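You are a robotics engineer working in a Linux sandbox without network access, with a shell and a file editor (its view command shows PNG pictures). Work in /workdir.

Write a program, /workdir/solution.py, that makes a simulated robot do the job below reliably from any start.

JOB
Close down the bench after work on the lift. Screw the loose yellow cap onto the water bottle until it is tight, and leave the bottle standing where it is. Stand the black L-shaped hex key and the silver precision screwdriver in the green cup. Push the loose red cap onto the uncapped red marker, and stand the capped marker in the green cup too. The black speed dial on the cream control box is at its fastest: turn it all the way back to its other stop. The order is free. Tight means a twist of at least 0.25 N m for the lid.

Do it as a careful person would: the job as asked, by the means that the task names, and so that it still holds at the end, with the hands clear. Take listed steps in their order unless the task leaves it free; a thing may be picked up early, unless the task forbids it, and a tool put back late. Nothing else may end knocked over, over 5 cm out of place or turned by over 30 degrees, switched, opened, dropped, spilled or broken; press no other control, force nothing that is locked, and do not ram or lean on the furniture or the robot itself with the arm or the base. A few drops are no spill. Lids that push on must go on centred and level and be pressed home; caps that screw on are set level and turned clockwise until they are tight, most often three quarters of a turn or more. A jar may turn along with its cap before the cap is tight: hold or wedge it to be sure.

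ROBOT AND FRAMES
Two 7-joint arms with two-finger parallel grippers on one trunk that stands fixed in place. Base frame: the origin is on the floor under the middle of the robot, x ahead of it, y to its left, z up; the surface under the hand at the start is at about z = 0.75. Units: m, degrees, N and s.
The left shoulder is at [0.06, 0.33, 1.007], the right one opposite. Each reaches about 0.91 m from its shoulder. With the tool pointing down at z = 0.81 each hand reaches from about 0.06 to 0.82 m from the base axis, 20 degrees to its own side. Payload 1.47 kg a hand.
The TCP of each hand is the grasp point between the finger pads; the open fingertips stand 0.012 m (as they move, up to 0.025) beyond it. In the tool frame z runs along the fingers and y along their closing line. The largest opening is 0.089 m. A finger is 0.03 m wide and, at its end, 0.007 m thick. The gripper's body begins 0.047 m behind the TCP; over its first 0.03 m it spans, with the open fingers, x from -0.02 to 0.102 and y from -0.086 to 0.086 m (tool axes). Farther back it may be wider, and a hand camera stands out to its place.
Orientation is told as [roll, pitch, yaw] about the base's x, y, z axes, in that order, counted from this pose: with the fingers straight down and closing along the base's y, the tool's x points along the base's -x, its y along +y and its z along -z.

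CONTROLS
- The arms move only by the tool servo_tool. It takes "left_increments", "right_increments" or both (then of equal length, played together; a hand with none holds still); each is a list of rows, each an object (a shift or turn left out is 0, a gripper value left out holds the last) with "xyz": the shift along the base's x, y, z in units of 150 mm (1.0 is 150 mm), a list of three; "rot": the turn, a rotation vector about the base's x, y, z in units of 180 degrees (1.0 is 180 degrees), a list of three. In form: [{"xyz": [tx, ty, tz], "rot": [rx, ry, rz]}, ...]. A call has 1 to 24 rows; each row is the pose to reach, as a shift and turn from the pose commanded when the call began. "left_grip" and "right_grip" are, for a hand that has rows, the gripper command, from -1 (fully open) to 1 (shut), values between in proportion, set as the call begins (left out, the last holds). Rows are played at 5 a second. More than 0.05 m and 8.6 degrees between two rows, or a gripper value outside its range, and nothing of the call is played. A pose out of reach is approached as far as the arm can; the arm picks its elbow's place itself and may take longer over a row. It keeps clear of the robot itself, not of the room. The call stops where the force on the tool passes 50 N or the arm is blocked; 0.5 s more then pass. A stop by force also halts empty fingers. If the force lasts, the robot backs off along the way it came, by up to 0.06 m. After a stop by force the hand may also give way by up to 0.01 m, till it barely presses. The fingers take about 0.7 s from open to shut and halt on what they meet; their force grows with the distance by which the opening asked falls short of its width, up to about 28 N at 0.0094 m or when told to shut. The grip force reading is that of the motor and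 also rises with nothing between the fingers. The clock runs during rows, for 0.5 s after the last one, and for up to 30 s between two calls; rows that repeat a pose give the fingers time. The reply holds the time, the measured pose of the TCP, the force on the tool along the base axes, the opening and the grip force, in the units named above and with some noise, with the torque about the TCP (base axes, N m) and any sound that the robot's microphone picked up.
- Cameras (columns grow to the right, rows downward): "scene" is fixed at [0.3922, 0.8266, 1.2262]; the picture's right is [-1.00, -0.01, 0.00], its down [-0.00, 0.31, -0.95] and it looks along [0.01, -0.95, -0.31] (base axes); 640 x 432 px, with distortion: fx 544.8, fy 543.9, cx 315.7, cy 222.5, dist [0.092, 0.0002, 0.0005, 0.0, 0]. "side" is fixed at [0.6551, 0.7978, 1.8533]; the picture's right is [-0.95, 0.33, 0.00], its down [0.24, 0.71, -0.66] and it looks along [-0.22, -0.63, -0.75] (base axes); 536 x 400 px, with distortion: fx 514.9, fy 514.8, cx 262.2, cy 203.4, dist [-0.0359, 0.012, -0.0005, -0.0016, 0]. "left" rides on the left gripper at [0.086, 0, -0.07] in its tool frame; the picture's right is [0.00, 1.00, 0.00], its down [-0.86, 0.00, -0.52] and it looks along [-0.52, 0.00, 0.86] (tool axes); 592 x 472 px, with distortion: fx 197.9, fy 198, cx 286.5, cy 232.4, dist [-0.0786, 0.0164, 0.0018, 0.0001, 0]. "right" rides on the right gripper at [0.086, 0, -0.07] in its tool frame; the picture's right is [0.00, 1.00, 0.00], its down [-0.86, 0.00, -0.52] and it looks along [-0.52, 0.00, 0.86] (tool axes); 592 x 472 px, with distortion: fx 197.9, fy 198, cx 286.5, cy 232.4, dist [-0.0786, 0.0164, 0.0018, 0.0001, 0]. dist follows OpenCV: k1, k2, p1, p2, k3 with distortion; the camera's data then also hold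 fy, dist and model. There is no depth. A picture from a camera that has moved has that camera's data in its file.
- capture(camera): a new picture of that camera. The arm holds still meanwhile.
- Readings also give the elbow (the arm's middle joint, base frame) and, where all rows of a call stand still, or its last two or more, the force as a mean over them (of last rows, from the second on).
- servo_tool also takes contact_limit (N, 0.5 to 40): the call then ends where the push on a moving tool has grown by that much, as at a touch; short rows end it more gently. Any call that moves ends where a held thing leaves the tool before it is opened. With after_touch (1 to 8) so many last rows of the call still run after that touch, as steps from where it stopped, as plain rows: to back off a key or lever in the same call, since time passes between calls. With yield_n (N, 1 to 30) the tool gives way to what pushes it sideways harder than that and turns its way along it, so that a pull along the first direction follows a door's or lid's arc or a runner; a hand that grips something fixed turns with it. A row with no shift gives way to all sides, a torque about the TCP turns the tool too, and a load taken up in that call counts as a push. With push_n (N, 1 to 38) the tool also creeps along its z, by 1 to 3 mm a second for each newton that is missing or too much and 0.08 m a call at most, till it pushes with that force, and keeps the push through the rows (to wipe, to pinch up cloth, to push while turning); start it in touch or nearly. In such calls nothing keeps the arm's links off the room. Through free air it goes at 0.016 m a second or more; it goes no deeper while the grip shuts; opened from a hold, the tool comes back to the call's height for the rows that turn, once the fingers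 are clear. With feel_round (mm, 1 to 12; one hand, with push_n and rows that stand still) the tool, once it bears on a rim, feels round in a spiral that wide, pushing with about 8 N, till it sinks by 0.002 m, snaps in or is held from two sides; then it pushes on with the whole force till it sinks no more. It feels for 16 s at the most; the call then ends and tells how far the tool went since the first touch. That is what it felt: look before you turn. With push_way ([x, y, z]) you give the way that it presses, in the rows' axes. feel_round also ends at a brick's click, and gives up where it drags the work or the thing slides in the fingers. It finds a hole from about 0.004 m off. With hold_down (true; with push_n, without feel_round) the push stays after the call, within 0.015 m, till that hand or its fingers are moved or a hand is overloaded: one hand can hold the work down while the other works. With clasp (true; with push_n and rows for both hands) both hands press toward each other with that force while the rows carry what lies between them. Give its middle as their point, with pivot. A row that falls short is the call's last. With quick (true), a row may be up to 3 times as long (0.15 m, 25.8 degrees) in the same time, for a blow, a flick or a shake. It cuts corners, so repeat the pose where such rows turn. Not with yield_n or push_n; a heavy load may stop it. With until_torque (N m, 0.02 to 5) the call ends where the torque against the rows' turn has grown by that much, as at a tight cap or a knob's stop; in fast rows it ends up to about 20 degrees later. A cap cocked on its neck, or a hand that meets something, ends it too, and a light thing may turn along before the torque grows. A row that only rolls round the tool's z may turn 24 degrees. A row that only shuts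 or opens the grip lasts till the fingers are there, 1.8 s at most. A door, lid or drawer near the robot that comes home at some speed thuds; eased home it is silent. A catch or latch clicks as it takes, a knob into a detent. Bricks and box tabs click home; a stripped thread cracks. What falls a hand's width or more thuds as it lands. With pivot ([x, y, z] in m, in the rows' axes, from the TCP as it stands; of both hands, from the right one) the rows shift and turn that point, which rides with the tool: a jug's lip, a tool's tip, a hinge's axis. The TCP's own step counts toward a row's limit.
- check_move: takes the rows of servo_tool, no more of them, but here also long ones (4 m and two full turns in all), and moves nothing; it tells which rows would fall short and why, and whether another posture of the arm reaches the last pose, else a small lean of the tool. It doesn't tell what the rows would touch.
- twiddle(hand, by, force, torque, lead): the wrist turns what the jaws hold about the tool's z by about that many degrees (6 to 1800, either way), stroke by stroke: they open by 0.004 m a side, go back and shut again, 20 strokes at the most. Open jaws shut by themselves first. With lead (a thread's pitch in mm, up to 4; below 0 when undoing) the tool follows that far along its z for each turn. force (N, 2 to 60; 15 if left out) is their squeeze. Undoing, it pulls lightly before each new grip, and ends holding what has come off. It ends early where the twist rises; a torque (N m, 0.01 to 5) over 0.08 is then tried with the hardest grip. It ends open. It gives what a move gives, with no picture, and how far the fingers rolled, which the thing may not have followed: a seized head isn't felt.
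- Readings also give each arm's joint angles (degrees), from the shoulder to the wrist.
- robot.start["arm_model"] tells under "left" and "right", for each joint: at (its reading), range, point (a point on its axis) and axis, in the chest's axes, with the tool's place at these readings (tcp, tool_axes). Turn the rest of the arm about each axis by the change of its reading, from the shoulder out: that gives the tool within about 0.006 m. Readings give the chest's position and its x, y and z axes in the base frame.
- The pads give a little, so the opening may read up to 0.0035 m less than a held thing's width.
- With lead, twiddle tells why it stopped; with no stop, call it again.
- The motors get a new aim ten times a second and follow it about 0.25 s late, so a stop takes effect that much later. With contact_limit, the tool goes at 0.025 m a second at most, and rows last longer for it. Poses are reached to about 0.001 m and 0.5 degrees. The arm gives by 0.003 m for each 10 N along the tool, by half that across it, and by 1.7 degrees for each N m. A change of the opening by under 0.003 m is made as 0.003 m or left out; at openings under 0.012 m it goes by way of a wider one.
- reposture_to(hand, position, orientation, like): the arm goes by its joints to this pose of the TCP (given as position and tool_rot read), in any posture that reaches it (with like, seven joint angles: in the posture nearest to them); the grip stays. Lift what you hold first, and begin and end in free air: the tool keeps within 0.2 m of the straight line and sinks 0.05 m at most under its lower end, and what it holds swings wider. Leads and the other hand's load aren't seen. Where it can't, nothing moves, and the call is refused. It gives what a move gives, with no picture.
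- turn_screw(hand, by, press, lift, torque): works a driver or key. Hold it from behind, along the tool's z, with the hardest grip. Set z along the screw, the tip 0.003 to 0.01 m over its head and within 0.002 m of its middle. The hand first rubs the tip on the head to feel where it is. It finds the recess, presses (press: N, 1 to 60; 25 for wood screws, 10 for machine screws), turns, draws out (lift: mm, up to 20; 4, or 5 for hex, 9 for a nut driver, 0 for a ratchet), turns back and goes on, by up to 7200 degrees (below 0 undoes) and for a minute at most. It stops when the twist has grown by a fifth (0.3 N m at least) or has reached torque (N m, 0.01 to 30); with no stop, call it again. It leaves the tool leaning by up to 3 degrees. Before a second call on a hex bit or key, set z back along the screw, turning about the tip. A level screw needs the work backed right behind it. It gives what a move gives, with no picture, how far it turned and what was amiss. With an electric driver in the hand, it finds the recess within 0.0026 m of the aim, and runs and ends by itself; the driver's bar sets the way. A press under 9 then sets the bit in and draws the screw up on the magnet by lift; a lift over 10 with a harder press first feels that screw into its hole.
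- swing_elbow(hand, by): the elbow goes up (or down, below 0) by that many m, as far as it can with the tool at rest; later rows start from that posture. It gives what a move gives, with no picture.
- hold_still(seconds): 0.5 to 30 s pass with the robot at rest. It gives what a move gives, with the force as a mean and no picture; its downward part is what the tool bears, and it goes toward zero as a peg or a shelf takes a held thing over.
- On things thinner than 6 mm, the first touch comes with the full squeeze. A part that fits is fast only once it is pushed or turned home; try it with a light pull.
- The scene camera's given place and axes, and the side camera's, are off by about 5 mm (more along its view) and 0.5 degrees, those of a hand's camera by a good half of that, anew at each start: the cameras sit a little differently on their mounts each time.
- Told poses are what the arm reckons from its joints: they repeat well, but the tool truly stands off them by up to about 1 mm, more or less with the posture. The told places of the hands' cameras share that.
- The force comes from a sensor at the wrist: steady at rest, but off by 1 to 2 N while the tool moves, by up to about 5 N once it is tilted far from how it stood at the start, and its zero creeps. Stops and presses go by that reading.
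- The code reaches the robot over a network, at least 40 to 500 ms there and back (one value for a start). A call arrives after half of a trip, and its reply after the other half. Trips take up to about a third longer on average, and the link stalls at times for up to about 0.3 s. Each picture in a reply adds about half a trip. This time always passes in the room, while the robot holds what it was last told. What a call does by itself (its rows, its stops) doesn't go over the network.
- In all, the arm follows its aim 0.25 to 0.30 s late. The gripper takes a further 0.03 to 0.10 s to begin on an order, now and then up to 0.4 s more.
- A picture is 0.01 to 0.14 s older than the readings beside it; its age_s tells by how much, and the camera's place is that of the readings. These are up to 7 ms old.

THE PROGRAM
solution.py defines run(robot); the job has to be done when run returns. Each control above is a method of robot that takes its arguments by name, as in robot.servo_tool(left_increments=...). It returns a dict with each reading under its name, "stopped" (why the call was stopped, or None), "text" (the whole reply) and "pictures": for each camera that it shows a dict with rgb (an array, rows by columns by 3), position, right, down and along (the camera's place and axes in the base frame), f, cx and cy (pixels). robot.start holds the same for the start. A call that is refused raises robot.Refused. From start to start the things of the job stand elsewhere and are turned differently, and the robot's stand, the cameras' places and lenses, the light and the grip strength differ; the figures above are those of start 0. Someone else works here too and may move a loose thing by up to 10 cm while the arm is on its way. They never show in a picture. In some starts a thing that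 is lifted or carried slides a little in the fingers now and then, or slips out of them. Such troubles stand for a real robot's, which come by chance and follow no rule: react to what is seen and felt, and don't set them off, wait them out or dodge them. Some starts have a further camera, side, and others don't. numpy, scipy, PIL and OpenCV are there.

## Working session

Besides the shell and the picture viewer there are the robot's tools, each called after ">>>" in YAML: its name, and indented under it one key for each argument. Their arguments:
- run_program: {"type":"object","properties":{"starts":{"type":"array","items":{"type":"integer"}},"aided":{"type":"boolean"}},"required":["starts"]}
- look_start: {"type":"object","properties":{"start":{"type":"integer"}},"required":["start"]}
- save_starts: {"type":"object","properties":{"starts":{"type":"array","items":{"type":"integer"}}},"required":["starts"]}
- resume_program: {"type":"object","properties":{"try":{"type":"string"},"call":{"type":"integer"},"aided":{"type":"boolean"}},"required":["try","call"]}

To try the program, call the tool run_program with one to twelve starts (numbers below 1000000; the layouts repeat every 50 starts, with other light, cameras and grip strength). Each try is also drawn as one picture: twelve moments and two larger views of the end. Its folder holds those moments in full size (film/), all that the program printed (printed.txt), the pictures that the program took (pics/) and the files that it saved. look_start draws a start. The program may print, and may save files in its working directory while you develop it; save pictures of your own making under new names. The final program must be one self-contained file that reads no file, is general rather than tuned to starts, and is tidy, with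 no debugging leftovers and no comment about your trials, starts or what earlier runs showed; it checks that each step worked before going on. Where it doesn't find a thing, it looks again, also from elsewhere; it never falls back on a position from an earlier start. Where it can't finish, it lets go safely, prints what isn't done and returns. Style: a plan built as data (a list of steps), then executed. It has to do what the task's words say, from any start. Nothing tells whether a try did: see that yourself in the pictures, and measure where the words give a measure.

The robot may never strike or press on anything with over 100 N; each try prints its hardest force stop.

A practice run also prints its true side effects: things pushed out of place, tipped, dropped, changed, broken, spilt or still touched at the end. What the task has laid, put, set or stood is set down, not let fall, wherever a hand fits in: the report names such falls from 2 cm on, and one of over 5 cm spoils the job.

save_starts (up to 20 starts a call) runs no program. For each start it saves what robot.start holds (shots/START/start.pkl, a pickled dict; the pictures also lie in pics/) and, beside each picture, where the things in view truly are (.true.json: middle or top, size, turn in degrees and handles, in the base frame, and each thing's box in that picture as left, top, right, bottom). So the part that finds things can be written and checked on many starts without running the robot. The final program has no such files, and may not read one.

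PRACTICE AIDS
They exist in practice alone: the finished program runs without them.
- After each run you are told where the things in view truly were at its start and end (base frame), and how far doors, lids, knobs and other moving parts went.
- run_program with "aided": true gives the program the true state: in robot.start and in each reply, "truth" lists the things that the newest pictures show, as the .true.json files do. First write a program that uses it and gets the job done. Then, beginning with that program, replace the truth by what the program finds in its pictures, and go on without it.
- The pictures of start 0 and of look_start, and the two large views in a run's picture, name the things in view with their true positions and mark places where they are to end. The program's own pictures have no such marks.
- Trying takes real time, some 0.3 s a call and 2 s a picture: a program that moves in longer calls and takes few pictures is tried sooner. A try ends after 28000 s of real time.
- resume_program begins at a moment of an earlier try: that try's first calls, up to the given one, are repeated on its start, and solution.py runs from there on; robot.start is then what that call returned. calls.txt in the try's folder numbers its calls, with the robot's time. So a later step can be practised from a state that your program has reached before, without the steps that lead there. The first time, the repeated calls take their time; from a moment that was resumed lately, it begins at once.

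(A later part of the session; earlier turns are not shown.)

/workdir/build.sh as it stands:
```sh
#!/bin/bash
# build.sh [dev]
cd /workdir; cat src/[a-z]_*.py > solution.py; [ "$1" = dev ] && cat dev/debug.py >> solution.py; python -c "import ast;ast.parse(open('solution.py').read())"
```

>>> run_program:
  starts: [95,145,195,90,91,92,93,94,96,97,98,99]
  aided: true

```text
start 95: the program ran to its end; ended at 790 s after 359 calls; force stops 0; side effects: none; picture: runs/052_start95/film.png
truly, at the start (base frame, m): water bottle middle [0.559, 0.011, 0.856], turned 173.0 degrees; hex key middle [0.349, 0.357, 0.752], turned -8.0 degrees; plastic cup middle [0.425, 0.141, 0.8], turned -70.0 degrees; permanent marker middle [0.449, 0.05, 0.759], turned -90.0 degrees; precision screwdriver middle [0.511, -0.263, 0.759], turned -97.0 degrees; speed dial middle [0.742, 0.047, 0.804], turned to 70.0 degrees (shut 0.0, open 70.0); marker cap middle [0.37, 0.211, 0.773], turned -90.0 degrees; usb stick middle [0.614, -0.067, 0.754], turned -20.0 degrees; lid middle [0.65, -0.15, 0.756], turned -90.0 degrees
truly, at the end (base frame, m): water bottle middle [0.559, 0.011, 0.856], turned 172.0 degrees; hex key middle [0.411, 0.138, 0.802], turned 53.0 degrees; plastic cup middle [0.425, 0.141, 0.8], turned -70.0 degrees; permanent marker middle [0.435, 0.13, 0.813], turned 82.0 degrees; precision screwdriver middle [0.435, 0.154, 0.837], turned 108.0 degrees; speed dial middle [0.741, 0.048, 0.804], turned to 0.0 degrees (shut 0.0, open 70.0); network plug tab middle [0.434, -0.609, 0.77], turned to -0.0 degrees (shut 0.0, open 14.0); network plug middle [0.434, -0.608, 0.762], turned -174.0 degrees; ctrl key middle [0.43, -0.651, 0.774],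 slid to -0.0 (shut 0.0, open 0.002); fn key middle [0.432, -0.672, 0.774], slid to -0.0 (shut 0.0, open 0.002); shift key middle [0.449, -0.658, 0.774], slid to -0.0 (shut 0.0, open 0.002); caps key middle [0.467, -0.651, 0.774], slid to -0.0 (shut 0.0, open 0.002); super key middle [0.434, -0.69, 0.774], slid to -0.0 (shut 0.0, open 0.002); tab key middle [0.485, -0.647, 0.774], slid to -0.0 (shut 0.0, open 0.002); z key middle [0.452, -0.688, 0.774], slid to -0.0 (shut 0.0, open 0.002); a key middle [0.47, -0.677, 0.774], slid to -0.0 (shut 0.0, open 0.002)
truly, parts that move: speed dial turns from 0 (shut) to 70 (open) degrees: 70 at the start, -0 to 70 on the way, 0 at the end; power switch turns from 0 (shut) to 20 (open) degrees: 20 at the start, 20 to 20 on the way, 20 at the end; down button slides from 0 (shut) to 3 (open) mm: -0 at the start, -0 to -0 on the way, -0 at the end; backtick key slides from 0 (shut) to 2 (open) mm: -0 at the start, -0 to -0 on the way, -0 at the end; ctrl key slides from 0 (shut) to 2 (open) mm: -0 at the start, -0 to -0 on the way, -0 at the end; probe button slides from 0 (shut) to 3 (open) mm: -0 at the start, -0 to -0 on the way, -0 at the end; up button slides from 0 (shut) to 3 (open) mm: -0 at the start, -0 to -0 on the way, -0 at the end; cycle button slides from 0 (shut) to 3 (open) mm: -0 at the start, -0 to -0 on the way, -0 at the end
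stand the hex key in the cup: the key slipped from the fingers
stand the screwdriver in the cup: the screwdriver slipped from the fingers
push the cap onto the marker: found no way to bring cap and marker together
done: screw the lid onto the bottle
done: turn the speed dial to slow
done: stand the hex key in the cup
done: make room round the cup
done: stand the screwdriver in the cup
done: push the cap onto the marker
done: stand the marker in the cup

start 145: the program ran to its end; ended at 873 s after 450 calls; force stops 0; side effects: none; picture: runs/052_start145/film.png
truly, at the start (base frame, m): water bottle middle [0.559, 0.011, 0.856], turned 173.0 degrees; hex key middle [0.349, 0.357, 0.752], turned -8.0 degrees; plastic cup middle [0.425, 0.141, 0.8], turned -70.0 degrees; permanent marker middle [0.449, 0.05, 0.759], turned -90.0 degrees; precision screwdriver middle [0.511, -0.263, 0.759], turned -97.0 degrees; speed dial middle [0.742, 0.047, 0.804], turned to 70.0 degrees (shut 0.0, open 70.0); marker cap middle [0.37, 0.211, 0.773], turned -90.0 degrees
truly, at the end (base frame, m): water bottle middle [0.558, 0.011, 0.856], turned 173.0 degrees; hex key middle [0.422, 0.131, 0.799], turned 110.0 degrees; plastic cup middle [0.425, 0.141, 0.8], turned -70.0 degrees; permanent marker middle [0.422, 0.161, 0.817], turned -1.0 degrees; precision screwdriver middle [0.425, 0.125, 0.837], turned -114.0 degrees; speed dial middle [0.741, 0.048, 0.804], turned to -0.0 degrees (shut 0.0, open 70.0); network plug tab middle [0.434, -0.609, 0.77], turned to -0.0 degrees (shut 0.0, open 14.0); network plug middle [0.434, -0.608, 0.762], turned -174.0 degrees; ctrl key middle [0.43, -0.651, 0.774], slid to -0.0 (shut 0.0, open 0.002);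 fn key middle [0.432, -0.672, 0.774], slid to -0.0 (shut 0.0, open 0.002); shift key middle [0.449, -0.658, 0.774], slid to -0.0 (shut 0.0, open 0.002); caps key middle [0.467, -0.651, 0.774], slid to -0.0 (shut 0.0, open 0.002); super key middle [0.434, -0.69, 0.774], slid to -0.0 (shut 0.0, open 0.002); tab key middle [0.485, -0.647, 0.774], slid to -0.0 (shut 0.0, open 0.002); z key middle [0.453, -0.688, 0.774], slid to -0.0 (shut 0.0, open 0.002); a key middle [0.47, -0.677, 0.774], slid to -0.0 (shut 0.0, open 0.002)
truly, parts that move: speed dial turns from 0 (shut) to 70 (open) degrees: 70 at the start, -0 to 70 on the way, -0 at the end; power switch turns from 0 (shut) to 20 (open) degrees: 20 at the start, 20 to 20 on the way, 20 at the end; down button slides from 0 (shut) to 3 (open) mm: -0 at the start, -0 to -0 on the way, -0 at the end; backtick key slides from 0 (shut) to 2 (open) mm: -0 at the start, -0 to -0 on the way, -0 at the end; ctrl key slides from 0 (shut) to 2 (open) mm: -0 at the start, -0 to -0 on the way, -0 at the end; probe button slides from 0 (shut) to 3 (open) mm: -0 at the start, -0 to -0 on the way, -0 at the end; up button slides from 0 (shut) to 3 (open) mm: -0 at the start, -0 to -0 on the way, -0 at the end; cycle button slides from 0 (shut) to 3 (open) mm: -0 at the start, -0 to -0 on the way, -0 at the end
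screw the lid onto the bottle: the lid slipped from the fingers
screw the lid onto the bottle: the lid slipped from the fingers
push the cap onto the marker: the marker slipped from the fingers
done: screw the lid onto the bottle
done: turn the speed dial to slow
done: stand the hex key in the cup
done: make room round the cup
done: stand the screwdriver in the cup
done: push the cap onto the marker
done: stand the marker in the cup

start 195: the program ran to its end; ended at 588 s after 283 calls; force stops 0; side effects: none; picture: runs/052_start195/film.png
truly, at the start (base frame, m): water bottle middle [0.559, 0.011, 0.856], turned 173.0 degrees; hex key middle [0.349, 0.357, 0.752], turned -8.0 degrees; plastic cup middle [0.425, 0.141, 0.8], turned -70.0 degrees; permanent marker middle [0.449, 0.05, 0.759], turned -90.0 degrees; precision screwdriver middle [0.511, -0.263, 0.759], turned -97.0 degrees; speed dial middle [0.742, 0.047, 0.804], turned to 70.0 degrees (shut 0.0, open 70.0); marker cap middle [0.37, 0.211, 0.773], turned -90.0 degrees
truly, at the end (base frame, m): water bottle middle [0.559, 0.011, 0.856], turned 172.0 degrees; hex key middle [0.412, 0.154, 0.801], turned -56.0 degrees; plastic cup middle [0.425, 0.141, 0.8], turned -70.0 degrees; permanent marker middle [0.424, 0.16, 0.819], turned -134.0 degrees; precision screwdriver middle [0.432, 0.129, 0.837], turned 118.0 degrees; speed dial middle [0.742, 0.047, 0.804], turned to 0.0 degrees (shut 0.0, open 70.0); network plug tab middle [0.434, -0.609, 0.77], turned to -0.0 degrees (shut 0.0, open 14.0); network plug middle [0.434, -0.608, 0.762], turned -174.0 degrees; ctrl key middle [0.43, -0.651, 0.774], slid to -0.0 (shut 0.0, open 0.002); fn key middle [0.432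, -0.672, 0.774], slid to -0.0 (shut 0.0, open 0.002); shift key middle [0.449, -0.658, 0.774], slid to -0.0 (shut 0.0, open 0.002); caps key middle [0.467, -0.651, 0.774], slid to -0.0 (shut 0.0, open 0.002); super key middle [0.434, -0.69, 0.774], slid to -0.0 (shut 0.0, open 0.002); tab key middle [0.485, -0.647, 0.774], slid to -0.0 (shut 0.0, open 0.002); z key middle [0.452, -0.688, 0.774], slid to -0.0 (shut 0.0, open 0.002); a key middle [0.47, -0.677, 0.774], slid to -0.0 (shut 0.0, open 0.002)
truly, parts that move: speed dial turns from 0 (shut) to 70 (open) degrees: 70 at the start, -0 to 70 on the way, 0 at the end; power switch turns from 0 (shut) to 20 (open) degrees: 20 at the start, 20 to 20 on the way, 20 at the end; down button slides from 0 (shut) to 3 (open) mm: -0 at the start, -0 to -0 on the way, -0 at the end; backtick key slides from 0 (shut) to 2 (open) mm: -0 at the start, -0 to -0 on the way, -0 at the end; ctrl key slides from 0 (shut) to 2 (open) mm: -0 at the start, -0 to -0 on the way, -0 at the end; probe button slides from 0 (shut) to 3 (open) mm: -0 at the start, -0 to -0 on the way, -0 at the end; up button slides from 0 (shut) to 3 (open) mm: -0 at the start, -0 to -0 on the way, -0 at the end; cycle button slides from 0 (shut) to 3 (open) mm: -0 at the start, -0 to -0 on the way, -0 at the end
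done: screw the lid onto the bottle
done: turn the speed dial to slow
done: stand the hex key in the cup
done: make room round the cup
done: stand the screwdriver in the cup
done: push the cap onto the marker
done: stand the marker in the cup

start 90: the program ran to its end; ended at 674 s after 301 calls; force stops 0; side effects: none; picture: runs/052_start90/film.png
truly, at the start (base frame, m): water bottle middle [0.498, 0.034, 0.856], turned 170.0 degrees; hex key middle [0.479, 0.33, 0.752], turned -13.0 degrees; plastic cup middle [0.508, 0.198, 0.8], turned 138.0 degrees; permanent marker middle [0.449, 0.1, 0.759], turned -90.0 degrees; precision screwdriver middle [0.327, -0.073, 0.759], turned -73.0 degrees; speed dial middle [0.742, 0.097, 0.804], turned to 70.0 degrees (shut 0.0, open 70.0); marker cap middle [0.37, 0.261, 0.773], turned -90.0 degrees; short test block middle [0.65, 0.3, 0.787], turned -93.0 degrees
truly, at the end (base frame, m): water bottle middle [0.499, 0.035, 0.856], turned 170.0 degrees; hex key middle [0.518, 0.184, 0.801], turned 117.0 degrees; plastic cup middle [0.508, 0.198, 0.8], turned 137.0 degrees; permanent marker middle [0.511, 0.179, 0.818], turned 173.0 degrees; precision screwdriver middle [0.504, 0.212, 0.837], turned -44.0 degrees; speed dial middle [0.742, 0.097, 0.804], turned to -0.0 degrees (shut 0.0, open 70.0); network plug tab middle [0.434, -0.559, 0.77], turned to -0.0 degrees (shut 0.0, open 14.0); ctrl key middle [0.43, -0.601, 0.774], slid to -0.0 (shut 0.0, open 0.002); network plug middle [0.434, -0.558, 0.762], turned -174.0 degrees; fn key middle [0.432, -0.622, 0.774], slid to -0.0 (shut 0.0, open 0.002); shift key middle [0.449, -0.608, 0.774], slid to -0.0 (shut 0.0, open 0.002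); super key middle [0.434, -0.64, 0.774], slid to -0.0 (shut 0.0, open 0.002); caps key middle [0.467, -0.601, 0.774], slid to -0.0 (shut 0.0, open 0.002); z key middle [0.452, -0.638, 0.774], slid to -0.0 (shut 0.0, open 0.002); alt key middle [0.436, -0.659, 0.774], slid to -0.0 (shut 0.0, open 0.002); tab key middle [0.485, -0.597, 0.774], slid to -0.0 (shut 0.0, open 0.002)
truly, parts that move: speed dial turns from 0 (shut) to 70 (open) degrees: 70 at the start, -0 to 70 on the way, -0 at the end; power switch turns from 0 (shut) to 20 (open) degrees: 20 at the start, 20 to 20 on the way, 20 at the end; down button slides from 0 (shut) to 3 (open) mm: -0 at the start, -0 to -0 on the way, -0 at the end; probe button slides from 0 (shut) to 3 (open) mm: -0 at the start, -0 to -0 on the way, -0 at the end; up button slides from 0 (shut) to 3 (open) mm: -0 at the start, -0 to -0 on the way, -0 at the end; ctrl key slides from 0 (shut) to 2 (open) mm: -0 at the start, -0 to -0 on the way, -0 at the end; backtick key slides from 0 (shut) to 2 (open) mm: -0 at the start, -0 to -0 on the way, -0 at the end; tab key slides from 0 (shut) to 2 (open) mm: -0 at the start, -0 to -0 on the way, -0 at the end
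stand the hex key in the cup: the key slipped from the fingers
stand the hex key in the cup: the key slipped from the fingers
done: screw the lid onto the bottle
done: turn the speed dial to slow
done: stand the hex key in the cup
done: make room round the cup
done: stand the screwdriver in the cup
done: push the cap onto the marker
done: stand the marker in the cup

start 91: the program ran to its end; ended at 538 s after 245 calls; force stops 0; side effects: none; picture: runs/052_start91/film.png
truly, at the start (base frame, m): water bottle middle [0.427, -0.105, 0.856], turned 77.0 degrees; hex key middle [0.44, 0.132, 0.752], turned -106.0 degrees; plastic cup middle [0.549, 0.195, 0.8], turned 42.0 degrees; permanent marker middle [0.449, 0.0, 0.759], turned -90.0 degrees; precision screwdriver middle [0.46, -0.332, 0.759], turned 2.0 degrees; speed dial middle [0.742, -0.003, 0.804], turned to 70.0 degrees (shut 0.0, open 70.0); marker cap middle [0.37, 0.161, 0.773], turned -90.0 degrees
truly, at the end (base frame, m): water bottle middle [0.427, -0.106, 0.856], turned 76.0 degrees; hex key middle [0.535, 0.183, 0.801], turned 44.0 degrees; plastic cup middle [0.549, 0.195, 0.8], turned 42.0 degrees; permanent marker middle [0.56, 0.186, 0.813], turned 146.0 degrees; precision screwdriver middle [0.555, 0.217, 0.837], turned 57.0 degrees; speed dial middle [0.742, -0.003, 0.804], turned to 0.0 degrees (shut 0.0, open 70.0); network plug tab middle [0.434, -0.659, 0.77], turned to -0.0 degrees (shut 0.0, open 14.0); network plug middle [0.434, -0.658, 0.762], turned -174.0 degrees; ctrl key middle [0.43, -0.701, 0.774], slid to -0.0 (shut 0.0, open 0.002); shift key middle [0.449, -0.708, 0.774], slid to -0.0 (shut 0.0, open 0.002); fn key middle [0.432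, -0.722, 0.774], slid to -0.0 (shut 0.0, open 0.002); caps key middle [0.467, -0.701, 0.774], slid to -0.0 (shut 0.0, open 0.002); tab key middle [0.485, -0.697, 0.774], slid to -0.0 (shut 0.0, open 0.002); super key middle [0.434, -0.74, 0.774], slid to -0.0 (shut 0.0, open 0.002); backtick key middle [0.503, -0.69, 0.774], slid to -0.0 (shut 0.0, open 0.002); a key middle [0.47, -0.727, 0.774], slid to -0.0 (shut 0.0, open 0.002)
truly, parts that move: speed dial turns from 0 (shut) to 70 (open) degrees: 70 at the start, -0 to 70 on the way, 0 at the end; power switch turns from 0 (shut) to 20 (open) degrees: 20 at the start, 20 to 20 on the way, 20 at the end; down button slides from 0 (shut) to 3 (open) mm: -0 at the start, -0 to -0 on the way, -0 at the end; probe button slides from 0 (shut) to 3 (open) mm: -0 at the start, -0 to -0 on the way, -0 at the end; up button slides from 0 (shut) to 3 (open) mm: -0 at the start, -0 to -0 on the way, -0 at the end; cycle button slides from 0 (shut) to 3 (open) mm: -0 at the start, -0 to -0 on the way, -0 at the end; emergency stop slides from 0 (shut) to 7 (open) mm: 0 at the start, 0 to 0 on the way, 0 at the end; esc key slides from 0 (shut) to 2 (open) mm: -0 at the start, -0 to -0 on the way, -0 at the end
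done: screw the lid onto the bottle
done: turn the speed dial to slow
done: stand the hex key in the cup
done: make room round the cup
done: stand the screwdriver in the cup
done: push the cap onto the marker
done: stand the marker in the cup

start 92: the program ran to its end; ended at 509 s after 230 calls; force stops 0; side effects: none; picture: runs/052_start92/film.png
truly, at the start (base frame, m): water bottle middle [0.4, -0.027, 0.856], turned 164.0 degrees; hex key middle [0.353, 0.186, 0.752], turned -115.0 degrees; plastic cup middle [0.546, 0.191, 0.8], turned -64.0 degrees; permanent marker middle [0.449, 0.1, 0.759], turned -90.0 degrees; precision screwdriver middle [0.393, -0.213, 0.759], turned 92.0 degrees; speed dial middle [0.742, 0.097, 0.804], turned to 70.0 degrees (shut 0.0, open 70.0); marker cap middle [0.37, 0.261, 0.773], turned -90.0 degrees; usb stick middle [0.614, -0.017, 0.754], turned -20.0 degrees; lid middle [0.65, -0.1, 0.756], turned -90.0 degrees
truly, at the end (base frame, m): water bottle middle [0.4, -0.027, 0.856], turned 164.0 degrees; hex key middle [0.54, 0.198, 0.799], turned -12.0 degrees; plastic cup middle [0.546, 0.191, 0.8], turned -64.0 degrees; permanent marker middle [0.538, 0.18, 0.813], turned -57.0 degrees; precision screwdriver middle [0.568, 0.183, 0.841], turned 1.0 degrees; speed dial middle [0.742, 0.097, 0.804], turned to -0.0 degrees (shut 0.0, open 70.0); network plug tab middle [0.434, -0.559, 0.77], turned to -0.0 degrees (shut 0.0, open 14.0); ctrl key middle [0.43, -0.601, 0.774], slid to -0.0 (shut 0.0, open 0.002); network plug middle [0.434, -0.558, 0.762], turned -174.0 degrees; fn key middle [0.432, -0.622, 0.774], slid to -0.0 (shut 0.0, open 0.002); shift key middle [0.449, -0.608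, 0.774], slid to -0.0 (shut 0.0, open 0.002); super key middle [0.434, -0.64, 0.774], slid to -0.0 (shut 0.0, open 0.002); caps key middle [0.467, -0.601, 0.774], slid to -0.0 (shut 0.0, open 0.002); z key middle [0.453, -0.638, 0.774], slid to -0.0 (shut 0.0, open 0.002); alt key middle [0.436, -0.659, 0.774], slid to -0.0 (shut 0.0, open 0.002); a key middle [0.47, -0.627, 0.774], slid to -0.0 (shut 0.0, open 0.002)
truly, parts that move: speed dial turns from 0 (shut) to 70 (open) degrees: 70 at the start, -0 to 70 on the way, -0 at the end; power switch turns from 0 (shut) to 20 (open) degrees: 20 at the start, 20 to 20 on the way, 20 at the end; down button slides from 0 (shut) to 3 (open) mm: -0 at the start, -0 to -0 on the way, -0 at the end; probe button slides from 0 (shut) to 3 (open) mm: -0 at the start, -0 to -0 on the way, -0 at the end; up button slides from 0 (shut) to 3 (open) mm: -0 at the start, -0 to -0 on the way, -0 at the end; ctrl key slides from 0 (shut) to 2 (open) mm: -0 at the start, -0 to -0 on the way, -0 at the end; backtick key slides from 0 (shut) to 2 (open) mm: -0 at the start, -0 to -0 on the way, -0 at the end; tab key slides from 0 (shut) to 2 (open) mm: -0 at the start, -0 to -0 on the way, -0 at the end
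done: screw the lid onto the bottle
done: turn the speed dial to slow
done: stand the hex key in the cup
done: make room round the cup
done: stand the screwdriver in the cup
done: push the cap onto the marker
done: stand the marker in the cup

start 93: the program ran to its end; ended at 536 s after 265 calls; force stops 0; side effects: none; picture: runs/052_start93/film.png
truly, at the start (base frame, m): water bottle middle [0.307, -0.068, 0.856], turned 117.0 degrees; hex key middle [0.481, 0.442, 0.752], turned -43.0 degrees; plastic cup middle [0.518, 0.266, 0.8], turned -106.0 degrees; permanent marker middle [0.399, 0.1, 0.759], turned -90.0 degrees; precision screwdriver middle [0.447, -0.206, 0.759], turned -19.0 degrees; speed dial middle [0.692, 0.097, 0.804], turned to 70.0 degrees (shut 0.0, open 70.0); marker cap middle [0.32, 0.261, 0.773], turned -90.0 degrees
truly, at the end (base frame, m): water bottle middle [0.305, -0.068, 0.856], turned 116.0 degrees; hex key middle [0.528, 0.277, 0.8], turned -144.0 degrees; plastic cup middle [0.526, 0.269, 0.8], turned -94.0 degrees; permanent marker middle [0.53, 0.249, 0.814], turned 10.0 degrees; precision screwdriver middle [0.529, 0.284, 0.837], turned 78.0 degrees; speed dial middle [0.691, 0.098, 0.804], turned to -0.0 degrees (shut 0.0, open 70.0); network plug tab middle [0.384, -0.559, 0.77], turned to -0.0 degrees (shut 0.0, open 14.0); ctrl key middle [0.38, -0.601, 0.774], slid to -0.0 (shut 0.0, open 0.002); network plug middle [0.384, -0.558, 0.762], turned -174.0 degrees; fn key middle [0.382, -0.622, 0.774], slid to -0.0 (shut 0.0, open 0.002); shift key middle [0.399, -0.608, 0.774], slid to -0.0 (shut 0.0, open 0.002); caps key middle [0.417, -0.601, 0.774], slid to -0.0 (shut 0.0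, open 0.002); super key middle [0.384, -0.64, 0.774], slid to -0.0 (shut 0.0, open 0.002); tab key middle [0.435, -0.597, 0.774], slid to -0.0 (shut 0.0, open 0.002); z key middle [0.402, -0.638, 0.774], slid to -0.0 (shut 0.0, open 0.002); a key middle [0.42, -0.627, 0.774], slid to -0.0 (shut 0.0, open 0.002)
truly, parts that move: speed dial turns from 0 (shut) to 70 (open) degrees: 70 at the start, -0 to 70 on the way, -0 at the end; power switch turns from 0 (shut) to 20 (open) degrees: 20 at the start, 20 to 20 on the way, 20 at the end; down button slides from 0 (shut) to 3 (open) mm: -0 at the start, -0 to -0 on the way, -0 at the end; probe button slides from 0 (shut) to 3 (open) mm: -0 at the start, -0 to -0 on the way, -0 at the end; up button slides from 0 (shut) to 3 (open) mm: -0 at the start, -0 to -0 on the way, -0 at the end; cycle button slides from 0 (shut) to 3 (open) mm: -0 at the start, -0 to -0 on the way, -0 at the end; network plug tab turns from 0 (shut) to 14 (open) degrees: -0 at the start, -0 to -0 on the way, -0 at the end; backtick key slides from 0 (shut) to 2 (open) mm: -0 at the start, -0 to -0 on the way, -0 at the end
stand the screwdriver in the cup: the screwdriver slipped from the fingers
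done: screw the lid onto the bottle
done: turn the speed dial to slow
done: stand the hex key in the cup
done: make room round the cup
done: stand the screwdriver in the cup
done: push the cap onto the marker
done: stand the marker in the cup

start 94: the program ran to its end; ended at 788 s after 357 calls; force stops 0; side effects: none; picture: runs/052_start94/film.png
truly, at the start (base frame, m): water bottle middle [0.541, -0.037, 0.856], turned -108.0 degrees; hex key middle [0.454, 0.21, 0.752], turned 114.0 degrees; plastic cup middle [0.57, 0.15, 0.8], turned -90.0 degrees; permanent marker middle [0.449, 0.1, 0.759], turned -90.0 degrees; precision screwdriver middle [0.498, -0.238, 0.759], turned -23.0 degrees; speed dial middle [0.742, 0.097, 0.804], turned to 70.0 degrees (shut 0.0, open 70.0); marker cap middle [0.37, 0.261, 0.773], turned -90.0 degrees; usb stick middle [0.614, -0.017, 0.754], turned -20.0 degrees; lid middle [0.65, -0.1, 0.756], turned -90.0 degrees
truly, at the end (base frame, m): water bottle middle [0.541, -0.037, 0.856], turned -109.0 degrees; hex key middle [0.563, 0.161, 0.798], turned -33.0 degrees; plastic cup middle [0.57, 0.15, 0.8], turned -90.0 degrees; permanent marker middle [0.567, 0.166, 0.813], turned 23.0 degrees; precision screwdriver middle [0.593, 0.148, 0.841], turned -37.0 degrees; speed dial middle [0.742, 0.097, 0.804], turned to -0.0 degrees (shut 0.0, open 70.0); network plug tab middle [0.434, -0.559, 0.77], turned to -0.0 degrees (shut 0.0, open 14.0); ctrl key middle [0.43, -0.601, 0.774], slid to -0.0 (shut 0.0, open 0.002); network plug middle [0.434, -0.558, 0.762], turned -174.0 degrees; fn key middle [0.432, -0.622, 0.774], slid to -0.0 (shut 0.0, open 0.002); shift key middle [0.449,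 -0.608, 0.774], slid to -0.0 (shut 0.0, open 0.002); super key middle [0.434, -0.64, 0.774], slid to -0.0 (shut 0.0, open 0.002); caps key middle [0.467, -0.601, 0.774], slid to -0.0 (shut 0.0, open 0.002); z key middle [0.452, -0.638, 0.774], slid to -0.0 (shut 0.0, open 0.002); alt key middle [0.436, -0.659, 0.774], slid to -0.0 (shut 0.0, open 0.002); tab key middle [0.485, -0.597, 0.774], slid to -0.0 (shut 0.0, open 0.002)
truly, parts that move: speed dial turns from 0 (shut) to 70 (open) degrees: 70 at the start, -0 to 70 on the way, -0 at the end; power switch turns from 0 (shut) to 20 (open) degrees: 20 at the start, 20 to 20 on the way, 20 at the end; down button slides from 0 (shut) to 3 (open) mm: -0 at the start, -0 to -0 on the way, -0 at the end; probe button slides from 0 (shut) to 3 (open) mm: -0 at the start, -0 to -0 on the way, -0 at the end; up button slides from 0 (shut) to 3 (open) mm: -0 at the start, -0 to -0 on the way, -0 at the end; ctrl key slides from 0 (shut) to 2 (open) mm: -0 at the start, -0 to -0 on the way, -0 at the end; backtick key slides from 0 (shut) to 2 (open) mm: -0 at the start, -0 to -0 on the way, -0 at the end; tab key slides from 0 (shut) to 2 (open) mm: -0 at the start, -0 to -0 on the way, -0 at the end
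screw the lid onto the bottle: the lid slipped from the fingers
stand the hex key in the cup: the key slipped from the fingers
stand the screwdriver in the cup: the screwdriver slipped from the fingers
done: screw the lid onto the bottle
done: turn the speed dial to slow
done: stand the hex key in the cup
done: make room round the cup
done: stand the screwdriver in the cup
done: push the cap onto the marker
done: stand the marker in the cup

start 96: the program ran to its end; ended at 540 s after 252 calls; force stops 0; side effects: none; picture: runs/052_start96/film.png
truly, at the start (base frame, m): water bottle middle [0.573, -0.07, 0.856], turned -85.0 degrees; hex key middle [0.566, 0.423, 0.752], turned 173.0 degrees; plastic cup middle [0.609, 0.26, 0.8], turned 105.0 degrees; permanent marker middle [0.499, 0.05, 0.759], turned -90.0 degrees; precision screwdriver middle [0.402, -0.386, 0.759], turned 87.0 degrees; speed dial middle [0.792, 0.047, 0.804], turned to 70.0 degrees (shut 0.0, open 70.0); marker cap middle [0.42, 0.211, 0.773], turned -90.0 degrees; short test block middle [0.7, 0.25, 0.787], turned -93.0 degrees
truly, at the end (base frame, m): water bottle middle [0.574, -0.069, 0.856], turned -86.0 degrees; hex key middle [0.615, 0.273, 0.801], turned -139.0 degrees; plastic cup middle [0.609, 0.26, 0.8], turned 105.0 degrees; permanent marker middle [0.599, 0.259, 0.813], turned 25.0 degrees; precision screwdriver middle [0.612, 0.246, 0.837], turned -97.0 degrees; speed dial middle [0.792, 0.047, 0.804], turned to 0.0 degrees (shut 0.0, open 70.0); network plug tab middle [0.484, -0.609, 0.77], turned to -0.0 degrees (shut 0.0, open 14.0); network plug middle [0.484, -0.608, 0.762], turned -174.0 degrees; ctrl key middle [0.48, -0.651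, 0.774], slid to -0.0 (shut 0.0, open 0.002); fn key middle [0.482, -0.672, 0.774], slid to -0.0 (shut 0.0, open 0.002); shift key middle [0.499, -0.658, 0.774], slid to -0.0 (shut 0.0, open 0.002); super key middle [0.484, -0.69, 0.774], slid to -0.0 (shut 0.0, open 0.002); caps key middle [0.517, -0.651, 0.774], slid to -0.0 (shut 0.0, open 0.002); z key middle [0.502, -0.688, 0.774], slid to -0.0 (shut 0.0, open 0.002); alt key middle [0.486, -0.709, 0.774], slid to -0.0 (shut 0.0, open 0.002); tab key middle [0.535, -0.647, 0.774], slid to -0.0 (shut 0.0, open 0.002)
truly, parts that move: speed dial turns from 0 (shut) to 70 (open) degrees: 70 at the start, -0 to 70 on the way, 0 at the end; network plug tab turns from 0 (shut) to 14 (open) degrees: -0 at the start, -0 to -0 on the way, -0 at the end; down button slides from 0 (shut) to 3 (open) mm: -0 at the start, -0 to -0 on the way, -0 at the end; power switch turns from 0 (shut) to 20 (open) degrees: 20 at the start, 20 to 20 on the way, 20 at the end; probe button slides from 0 (shut) to 3 (open) mm: -0 at the start, -0 to -0 on the way, -0 at the end; up button slides from 0 (shut) to 3 (open) mm: -0 at the start, -0 to -0 on the way, -0 at the end; cycle button slides from 0 (shut) to 3 (open) mm: -0 at the start, -0 to -0 on the way, -0 at the end; emergency stop slides from 0 (shut) to 7 (open) mm: 0 at the start, 0 to 0 on the way, 0 at the end
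done: screw the lid onto the bottle
done: turn the speed dial to slow
done: stand the hex key in the cup
done: make room round the cup
done: stand the screwdriver in the cup
done: push the cap onto the marker
done: stand the marker in the cup

start 97: the program ran to its end; ended at 648 s after 302 calls; force stops 0; side effects: none; picture: runs/052_start97/film.png
truly, at the start (base frame, m): water bottle middle [0.568, 0.106, 0.856], turned 48.0 degrees; hex key middle [0.394, 0.449, 0.752], turned 169.0 degrees; plastic cup middle [0.39, 0.027, 0.8], turned -114.0 degrees; permanent marker middle [0.449, 0.1, 0.759], turned -90.0 degrees; precision screwdriver middle [0.492, -0.158, 0.759], turned -147.0 degrees; speed dial middle [0.742, 0.097, 0.804], turned to 70.0 degrees (shut 0.0, open 70.0); marker cap middle [0.37, 0.261, 0.773], turned -90.0 degrees
truly, at the end (base frame, m): water bottle middle [0.567, 0.106, 0.856], turned 47.0 degrees; hex key middle [0.389, 0.022, 0.796], turned 70.0 degrees; plastic cup middle [0.39, 0.026, 0.8], turned -113.0 degrees; permanent marker middle [0.389, 0.01, 0.813], turned -153.0 degrees; precision screwdriver middle [0.395, 0.047, 0.837], turned 99.0 degrees; speed dial middle [0.743, 0.097, 0.804], turned to 0.0 degrees (shut 0.0, open 70.0); network plug tab middle [0.434, -0.559, 0.77], turned to -0.0 degrees (shut 0.0, open 14.0); ctrl key middle [0.43, -0.601, 0.774], slid to -0.0 (shut 0.0, open 0.002); network plug middle [0.434, -0.558, 0.762], turned -174.0 degrees; fn key middle [0.432, -0.622, 0.774], slid to -0.0 (shut 0.0, open 0.002); shift key middle [0.449, -0.608, 0.774], slid to -0.0 (shut 0.0, open 0.002); super key middle [0.434, -0.64, 0.774], slid to -0.0 (shut 0.0, open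 0.002); caps key middle [0.467, -0.601, 0.774], slid to -0.0 (shut 0.0, open 0.002); z key middle [0.452, -0.638, 0.774], slid to -0.0 (shut 0.0, open 0.002); alt key middle [0.436, -0.659, 0.774], slid to -0.0 (shut 0.0, open 0.002); tab key middle [0.485, -0.597, 0.774], slid to -0.0 (shut 0.0, open 0.002)
truly, parts that move: speed dial turns from 0 (shut) to 70 (open) degrees: 70 at the start, -0 to 70 on the way, 0 at the end; power switch turns from 0 (shut) to 20 (open) degrees: 20 at the start, 20 to 20 on the way, 20 at the end; down button slides from 0 (shut) to 3 (open) mm: -0 at the start, -0 to -0 on the way, -0 at the end; probe button slides from 0 (shut) to 3 (open) mm: -0 at the start, -0 to -0 on the way, -0 at the end; up button slides from 0 (shut) to 3 (open) mm: -0 at the start, -0 to -0 on the way, -0 at the end; ctrl key slides from 0 (shut) to 2 (open) mm: -0 at the start, -0 to -0 on the way, -0 at the end; backtick key slides from 0 (shut) to 2 (open) mm: -0 at the start, -0 to -0 on the way, -0 at the end; tab key slides from 0 (shut) to 2 (open) mm: -0 at the start, -0 to -0 on the way, -0 at the end
stand the screwdriver in the cup: the screwdriver slipped from the fingers
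done: screw the lid onto the bottle
done: turn the speed dial to slow
done: stand the hex key in the cup
done: make room round the cup
done: stand the screwdriver in the cup
done: push the cap onto the marker
done: stand the marker in the cup

start 98: the program ran to its end; ended at 592 s after 253 calls; force stops 0; side effects: none; picture: runs/052_start98/film.png
truly, at the start (base frame, m): water bottle middle [0.469, -0.133, 0.856], turned 34.0 degrees; hex key middle [0.432, 0.449, 0.752], turned 140.0 degrees; plastic cup middle [0.442, 0.205, 0.8], turned -114.0 degrees; permanent marker middle [0.449, 0.05, 0.759], turned -90.0 degrees; precision screwdriver middle [0.38, -0.003, 0.759], turned 179.0 degrees; speed dial middle [0.742, 0.047, 0.804], turned to 70.0 degrees (shut 0.0, open 70.0); marker cap middle [0.37, 0.211, 0.773], turned -90.0 degrees; short test block middle [0.65, 0.25, 0.787], turned -93.0 degrees; usb stick middle [0.614, -0.067, 0.754], turned -20.0 degrees; middle test block middle [0.73, 0.265, 0.795], turned -88.0 degrees; lid middle [0.65, -0.15, 0.756], turned -90.0 degrees; power switch middle [0.742, 0.168, 0.798], turned to 20.0 degrees (shut 0.0, open 20.0)
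truly, at the end (base frame, m): water bottle middle [0.468, -0.134, 0.856], turned 33.0 degrees; hex key middle [0.458, 0.21, 0.801], turned 175.0 degrees; plastic cup middle [0.442, 0.205, 0.8], turned -114.0 degrees; permanent marker middle [0.462, 0.203, 0.818], turned 50.0 degrees; precision screwdriver middle [0.429, 0.198, 0.837], turned -129.0 degrees; speed dial middle [0.742, 0.047, 0.804], turned to -0.0 degrees (shut 0.0, open 70.0); network plug tab middle [0.434, -0.609, 0.77], turned to -0.0 degrees (shut 0.0, open 14.0); network plug middle [0.434, -0.608, 0.762], turned -174.0 degrees; ctrl key middle [0.43, -0.651, 0.774], slid to -0.0 (shut 0.0, open 0.002); fn key middle [0.432, -0.672, 0.774], slid to -0.0 (shut 0.0, open 0.002); shift key middle [0.449, -0.658, 0.774], slid to -0.0 (shut 0.0, open 0.002); caps key middle [0.467, -0.651, 0.774], slid to -0.0 (shut 0.0, open 0.002); super key middle [0.434, -0.69, 0.774], slid to -0.0 (shut 0.0, open 0.002); tab key middle [0.485, -0.647, 0.774], slid to -0.0 (shut 0.0, open 0.002); z key middle [0.452, -0.688, 0.774], slid to -0.0 (shut 0.0, open 0.002); a key middle [0.47, -0.677, 0.774], slid to -0.0 (shut 0.0, open 0.002)
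truly, parts that move: speed dial turns from 0 (shut) to 70 (open) degrees: 70 at the start, -0 to 70 on the way, -0 at the end; power switch turns from 0 (shut) to 20 (open) degrees: 20 at the start, 20 to 20 on the way, 20 at the end; down button slides from 0 (shut) to 3 (open) mm: -0 at the start, -0 to -0 on the way, -0 at the end; backtick key slides from 0 (shut) to 2 (open) mm: -0 at the start, -0 to -0 on the way, -0 at the end; ctrl key slides from 0 (shut) to 2 (open) mm: -0 at the start, -0 to -0 on the way, -0 at the end; tab key slides from 0 (shut) to 2 (open) mm: -0 at the start, -0 to -0 on the way, -0 at the end; probe button slides from 0 (shut) to 3 (open) mm: -0 at the start, -0 to -0 on the way, -0 at the end; up button slides from 0 (shut) to 3 (open) mm: -0 at the start, -0 to -0 on the way, -0 at the end
done: screw the lid onto the bottle
done: turn the speed dial to slow
done: stand the hex key in the cup
done: make room round the cup
done: stand the screwdriver in the cup
done: push the cap onto the marker
done: stand the marker in the cup

start 99: the program ran to its end; ended at 590 s after 280 calls; force stops 0; side effects: none; picture: runs/052_start99/film.png
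truly, at the start (base frame, m): water bottle middle [0.394, -0.009, 0.856], turned 38.0 degrees; hex key middle [0.496, 0.333, 0.752], turned 157.0 degrees; plastic cup middle [0.469, 0.204, 0.8], turned -160.0 degrees; permanent marker middle [0.449, 0.1, 0.759], turned -90.0 degrees; precision screwdriver middle [0.449, -0.18, 0.759], turned 52.0 degrees; speed dial middle [0.742, 0.097, 0.804], turned to 70.0 degrees (shut 0.0, open 70.0); marker cap middle [0.37, 0.261, 0.773], turned -90.0 degrees
truly, at the end (base frame, m): water bottle middle [0.395, -0.009, 0.856], turned 37.0 degrees; hex key middle [0.455, 0.191, 0.802], turned 59.0 degrees; plastic cup middle [0.469, 0.204, 0.8], turned -161.0 degrees; permanent marker middle [0.481, 0.194, 0.813], turned -158.0 degrees; precision screwdriver middle [0.469, 0.214, 0.837], turned 34.0 degrees; speed dial middle [0.743, 0.096, 0.804], turned to 0.0 degrees (shut 0.0, open 70.0); network plug tab middle [0.434, -0.559, 0.77], turned to -0.0 degrees (shut 0.0, open 14.0); ctrl key middle [0.43, -0.601, 0.774], slid to -0.0 (shut 0.0, open 0.002); network plug middle [0.434, -0.558, 0.762], turned -174.0 degrees; fn key middle [0.432, -0.622, 0.774], slid to -0.0 (shut 0.0, open 0.002); shift key middle [0.449, -0.608, 0.774], slid to -0.0 (shut 0.0, open 0.002); super key middle [0.434, -0.64, 0.774], slid to -0.0 (shut 0.0, open 0.002); caps key middle [0.467, -0.601, 0.774], slid to -0.0 (shut 0.0, open 0.002); z key middle [0.452, -0.638, 0.774], slid to -0.0 (shut 0.0, open 0.002); alt key middle [0.436, -0.659, 0.774], slid to -0.0 (shut 0.0, open 0.002); tab key middle [0.485, -0.597, 0.774], slid to -0.0 (shut 0.0, open 0.002)
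truly, parts that move: speed dial turns from 0 (shut) to 70 (open) degrees: 70 at the start, -0 to 70 on the way, 0 at the end; power switch turns from 0 (shut) to 20 (open) degrees: 20 at the start, 20 to 20 on the way, 20 at the end; down button slides from 0 (shut) to 3 (open) mm: -0 at the start, -0 to -0 on the way, -0 at the end; probe button slides from 0 (shut) to 3 (open) mm: -0 at the start, -0 to -0 on the way, -0 at the end; up button slides from 0 (shut) to 3 (open) mm: -0 at the start, -0 to -0 on the way, -0 at the end; ctrl key slides from 0 (shut) to 2 (open) mm: -0 at the start, -0 to -0 on the way, -0 at the end; backtick key slides from 0 (shut) to 2 (open) mm: -0 at the start, -0 to -0 on the way, -0 at the end; tab key slides from 0 (shut) to 2 (open) mm: -0 at the start, -0 to -0 on the way, -0 at the end
done: screw the lid onto the bottle
done: turn the speed dial to slow
done: stand the hex key in the cup
done: make room round the cup
done: stand the screwdriver in the cup
done: push the cap onto the marker
done: stand the marker in the cup
```

```bash
cd /workdir; cat dev/N; dev/N 052 | cut -c1-190 | head -90; grep -v '^[0-9]' dev/f2.txt | head -20; grep -c '^[0-9]' dev/f2.txt
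```

```text
#!/bin/bash
# dev/N prefix : anything out of the ordinary
for d in runs/$1_*; do r=${d#runs/}; echo "== $r $(grep -c . $d/log.txt) $(grep -h 'turned ' $d/log.txt | sed 's/.*turned//' | tr '\n' ' ') $(grep -h 'END' $d/log.txt | sed 's/.*END//')"
grep -h "TROUBLE\|LEANT\|CRASH\|set_down\|lift_lid\|REFUSED\|None (true\|thud\|NO ROUTE\|dial False\|get_clear\|mouth\|push_cap.*\|feel_round.*way..[^-]" $d/log.txt | grep -v "push_cap" | sed 's/\.0\([],]\)/\1/g; s/, /,/g; s/   */ /g' | cut -c1-${W:-70} | head -${H:-12}
python3 - $d/log.txt <<'P'
import re,sys
for l in open(sys.argv[1]):
    m=re.search(r'(refit|load|neck|in cup|lid on neck|found) (.*)err \[(.*?)\]',l)
    if m:
        e=[abs(float(x)) for x in m[3].split(',')]; lim=12 if m[1] in('in cup',) else 9 if m[1]=='found' else 5
        if max(e)>lim and 'box' not in l: print('  big',re.sub(' +',' ',l.strip())[:110])
n=open(sys.argv[1]).read()
k={w:n.count(w) for w in('push_cap','feel_round','close_in','aim_over_cup','grip_lid')}
if k['push_cap']>1 or k['feel_round']>1 or k['aim_over_cup']>3: print('  ',k)
P
done
== 052_start145 242  True 264 twist 0.43   wall 1264 cpu 133
 39 92 . r 18 rows {} -> [604.4,-178.8,1029.9] op 0.0 F [0,0,0.1] M [-
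 40 96 TROUBLE the lid slipped from the fingers
 43 97 lid on neck None (true [0.618,-0.228,0.756])
 58 121 find_mouth lid
 63 131 mouth True lid [0,-0,-1] {'name': 'lid','centre': [0.618,-0.22
 74 152 set_down right
 82 170 find_mouth lid
 92 191 mouth True lid [-0.12,0.99,0] {'name': 'lid','centre': [0.5,0.
103 211 set_down left
110 223 refit lid None (true [0.518,0.318,0.756])
110 223 find_mouth lid
128 253 mouth True lid [0,0,1] {'name': 'lid','centre': [0.518,0.318,0
  big 448 866 in cup capped marker sure 0.45 at [422.0, 147.0, 808.0] err [0.3, -13.6, -8.5] tilt 30/7
== 052_start195 137  True 267 twist 0.40   wall 932 cpu 84
146 295 set_down left
168 341 set_down right
  big 193 398 load screwdriver match 0.36 at [443.0, 122.0, 957.0] err [0.1, -0.8, 5.2] tilt 5/86 grip [74.6, 0.0, 8
  big 281 579 in cup capped marker sure 0.55 at [428.0, 144.0, 810.0] err [3.7, -16.3, -9.2] tilt 27/9
== 052_start90 162  True 280 twist 0.41   wall 1068 cpu 100
100 219 TROUBLE the key slipped from the fingers
122 264 TROUBLE the key slipped from the fingers
  big 191 435 refit screwdriver at [328.0, -82.0, 759.0] err [1.0, -9.0, -0.5] dyaw -0.6
  big 203 462 load screwdriver match 0.72 at [498.0, 224.0, 956.0] err [-1.1, 1.1, 7.7] tilt 5/84 grip [68.3, 1.2, 9
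  big 299 666 in cup capped marker sure 0.62 at [509.0, 195.0, 810.0] err [-1.5, 15.7, -8.2] tilt 27/9
== 052_start91 127  True 265 twist 0.41   wall 867 cpu 81
   {'push_cap': 2, 'feel_round': 1, 'close_in': 6, 'aim_over_cup': 3, 'grip_lid': 1}
== 052_start92 114  True 265 twist 0.40   wall 809 cpu 69
== 052_start93 135  True 266 twist 0.43   wall 913 cpu 98
135 286 TROUBLE the screwdriver slipped from the fingers
  big 205 426 load cap match 0.84 at [547.0, -87.0, 886.0] err [-2.4, -5.1, -0.7] dyaw -93.5 grip [16.1, 0.2, 50.8] 
  big 220 442 load cap match 0.84 at [543.0, -155.0, 868.0] err [-1.4, -6.2, -1.1] dyaw -86.2 grip [12.5, 0.5, 53.2]
   {'push_cap': 1, 'feel_round': 0, 'close_in': 6, 'aim_over_cup': 5, 'grip_lid': 1}
== 052_start94 189  True 265 twist 0.42   wall 1164 cpu 128
 39 100 . r 17 rows {} -> [588.3,-177.8,1030.7] op 0.0 F [0.4,-0.2,-0.
 40 104 TROUBLE the lid slipped from the fingers
 43 105 lid on neck None (true [0.598,-0.232,0.756])
 57 132 find_mouth lid
 62 142 mouth True lid [0,0,1] {'name': 'lid','centre': [0.598,-0.232,
146 320 TROUBLE the key slipped from the fingers
230 498 found key None (true [0.565,0.151,0.801])
243 538 TROUBLE the screwdriver slipped from the fingers
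== 052_start95 200  True 264 twist 0.41   wall 1237 cpu 115
 99 215 TROUBLE the key slipped from the fingers
160 350 set_down left
182 398 set_down right
201 448 TROUBLE the screwdriver slipped from the fingers
276 617 . REFUSED reposture_to was refused: it found no way there; not
276 617 get_clear right
277 617 NO ROUTE right 1
277 617 TROUBLE found no way to bring cap and marker together
   {'push_cap': 3, 'feel_round': 2, 'close_in': 9, 'aim_over_cup': 3, 'grip_lid': 1}
== 052_start96 125  True 264 twist 0.41   wall 944 cpu 81
113 237 NO ROUTE right 0
   {'push_cap': 1, 'feel_round': 2, 'close_in': 5, 'aim_over_cup': 4, 'grip_lid': 1}
== 052_start97 155  True 270 twist 0.45   wall 1108 cpu 125
144 290 set_down right
168 352 TROUBLE the screwdriver slipped from the fingers
  big 176 363 found screwdriver at [502.0, -106.0, 758.0] err [-12.7, -43.3, -0.5] dyaw 179.6
   {'push_cap': 2, 'feel_round': 1, 'close_in': 8, 'aim_over_cup': 4, 'grip_lid': 1}
== 052_start98 122  True 265 twist 0.42   wall 919 cpu 96
133 308 set_down right
== 052_start99 130  True 265 twist 0.42   wall 949 cpu 94
22
```

```bash
cd /workdir && ./build.sh && cp solution.py dev/final_candidate_3.py && diff dev/final_candidate_2.py solution.py; awk 'length>120' solution.py | wc -l
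```

```text
1527c1527
<             lean = (0.0, 38.0 * (name == "key"), 8.0 if name == "lid" else 52.0)
---
>             lean = (-24.0, 38.0 * (name == "key"), 8.0 if name == "lid" else 52.0)
0
```

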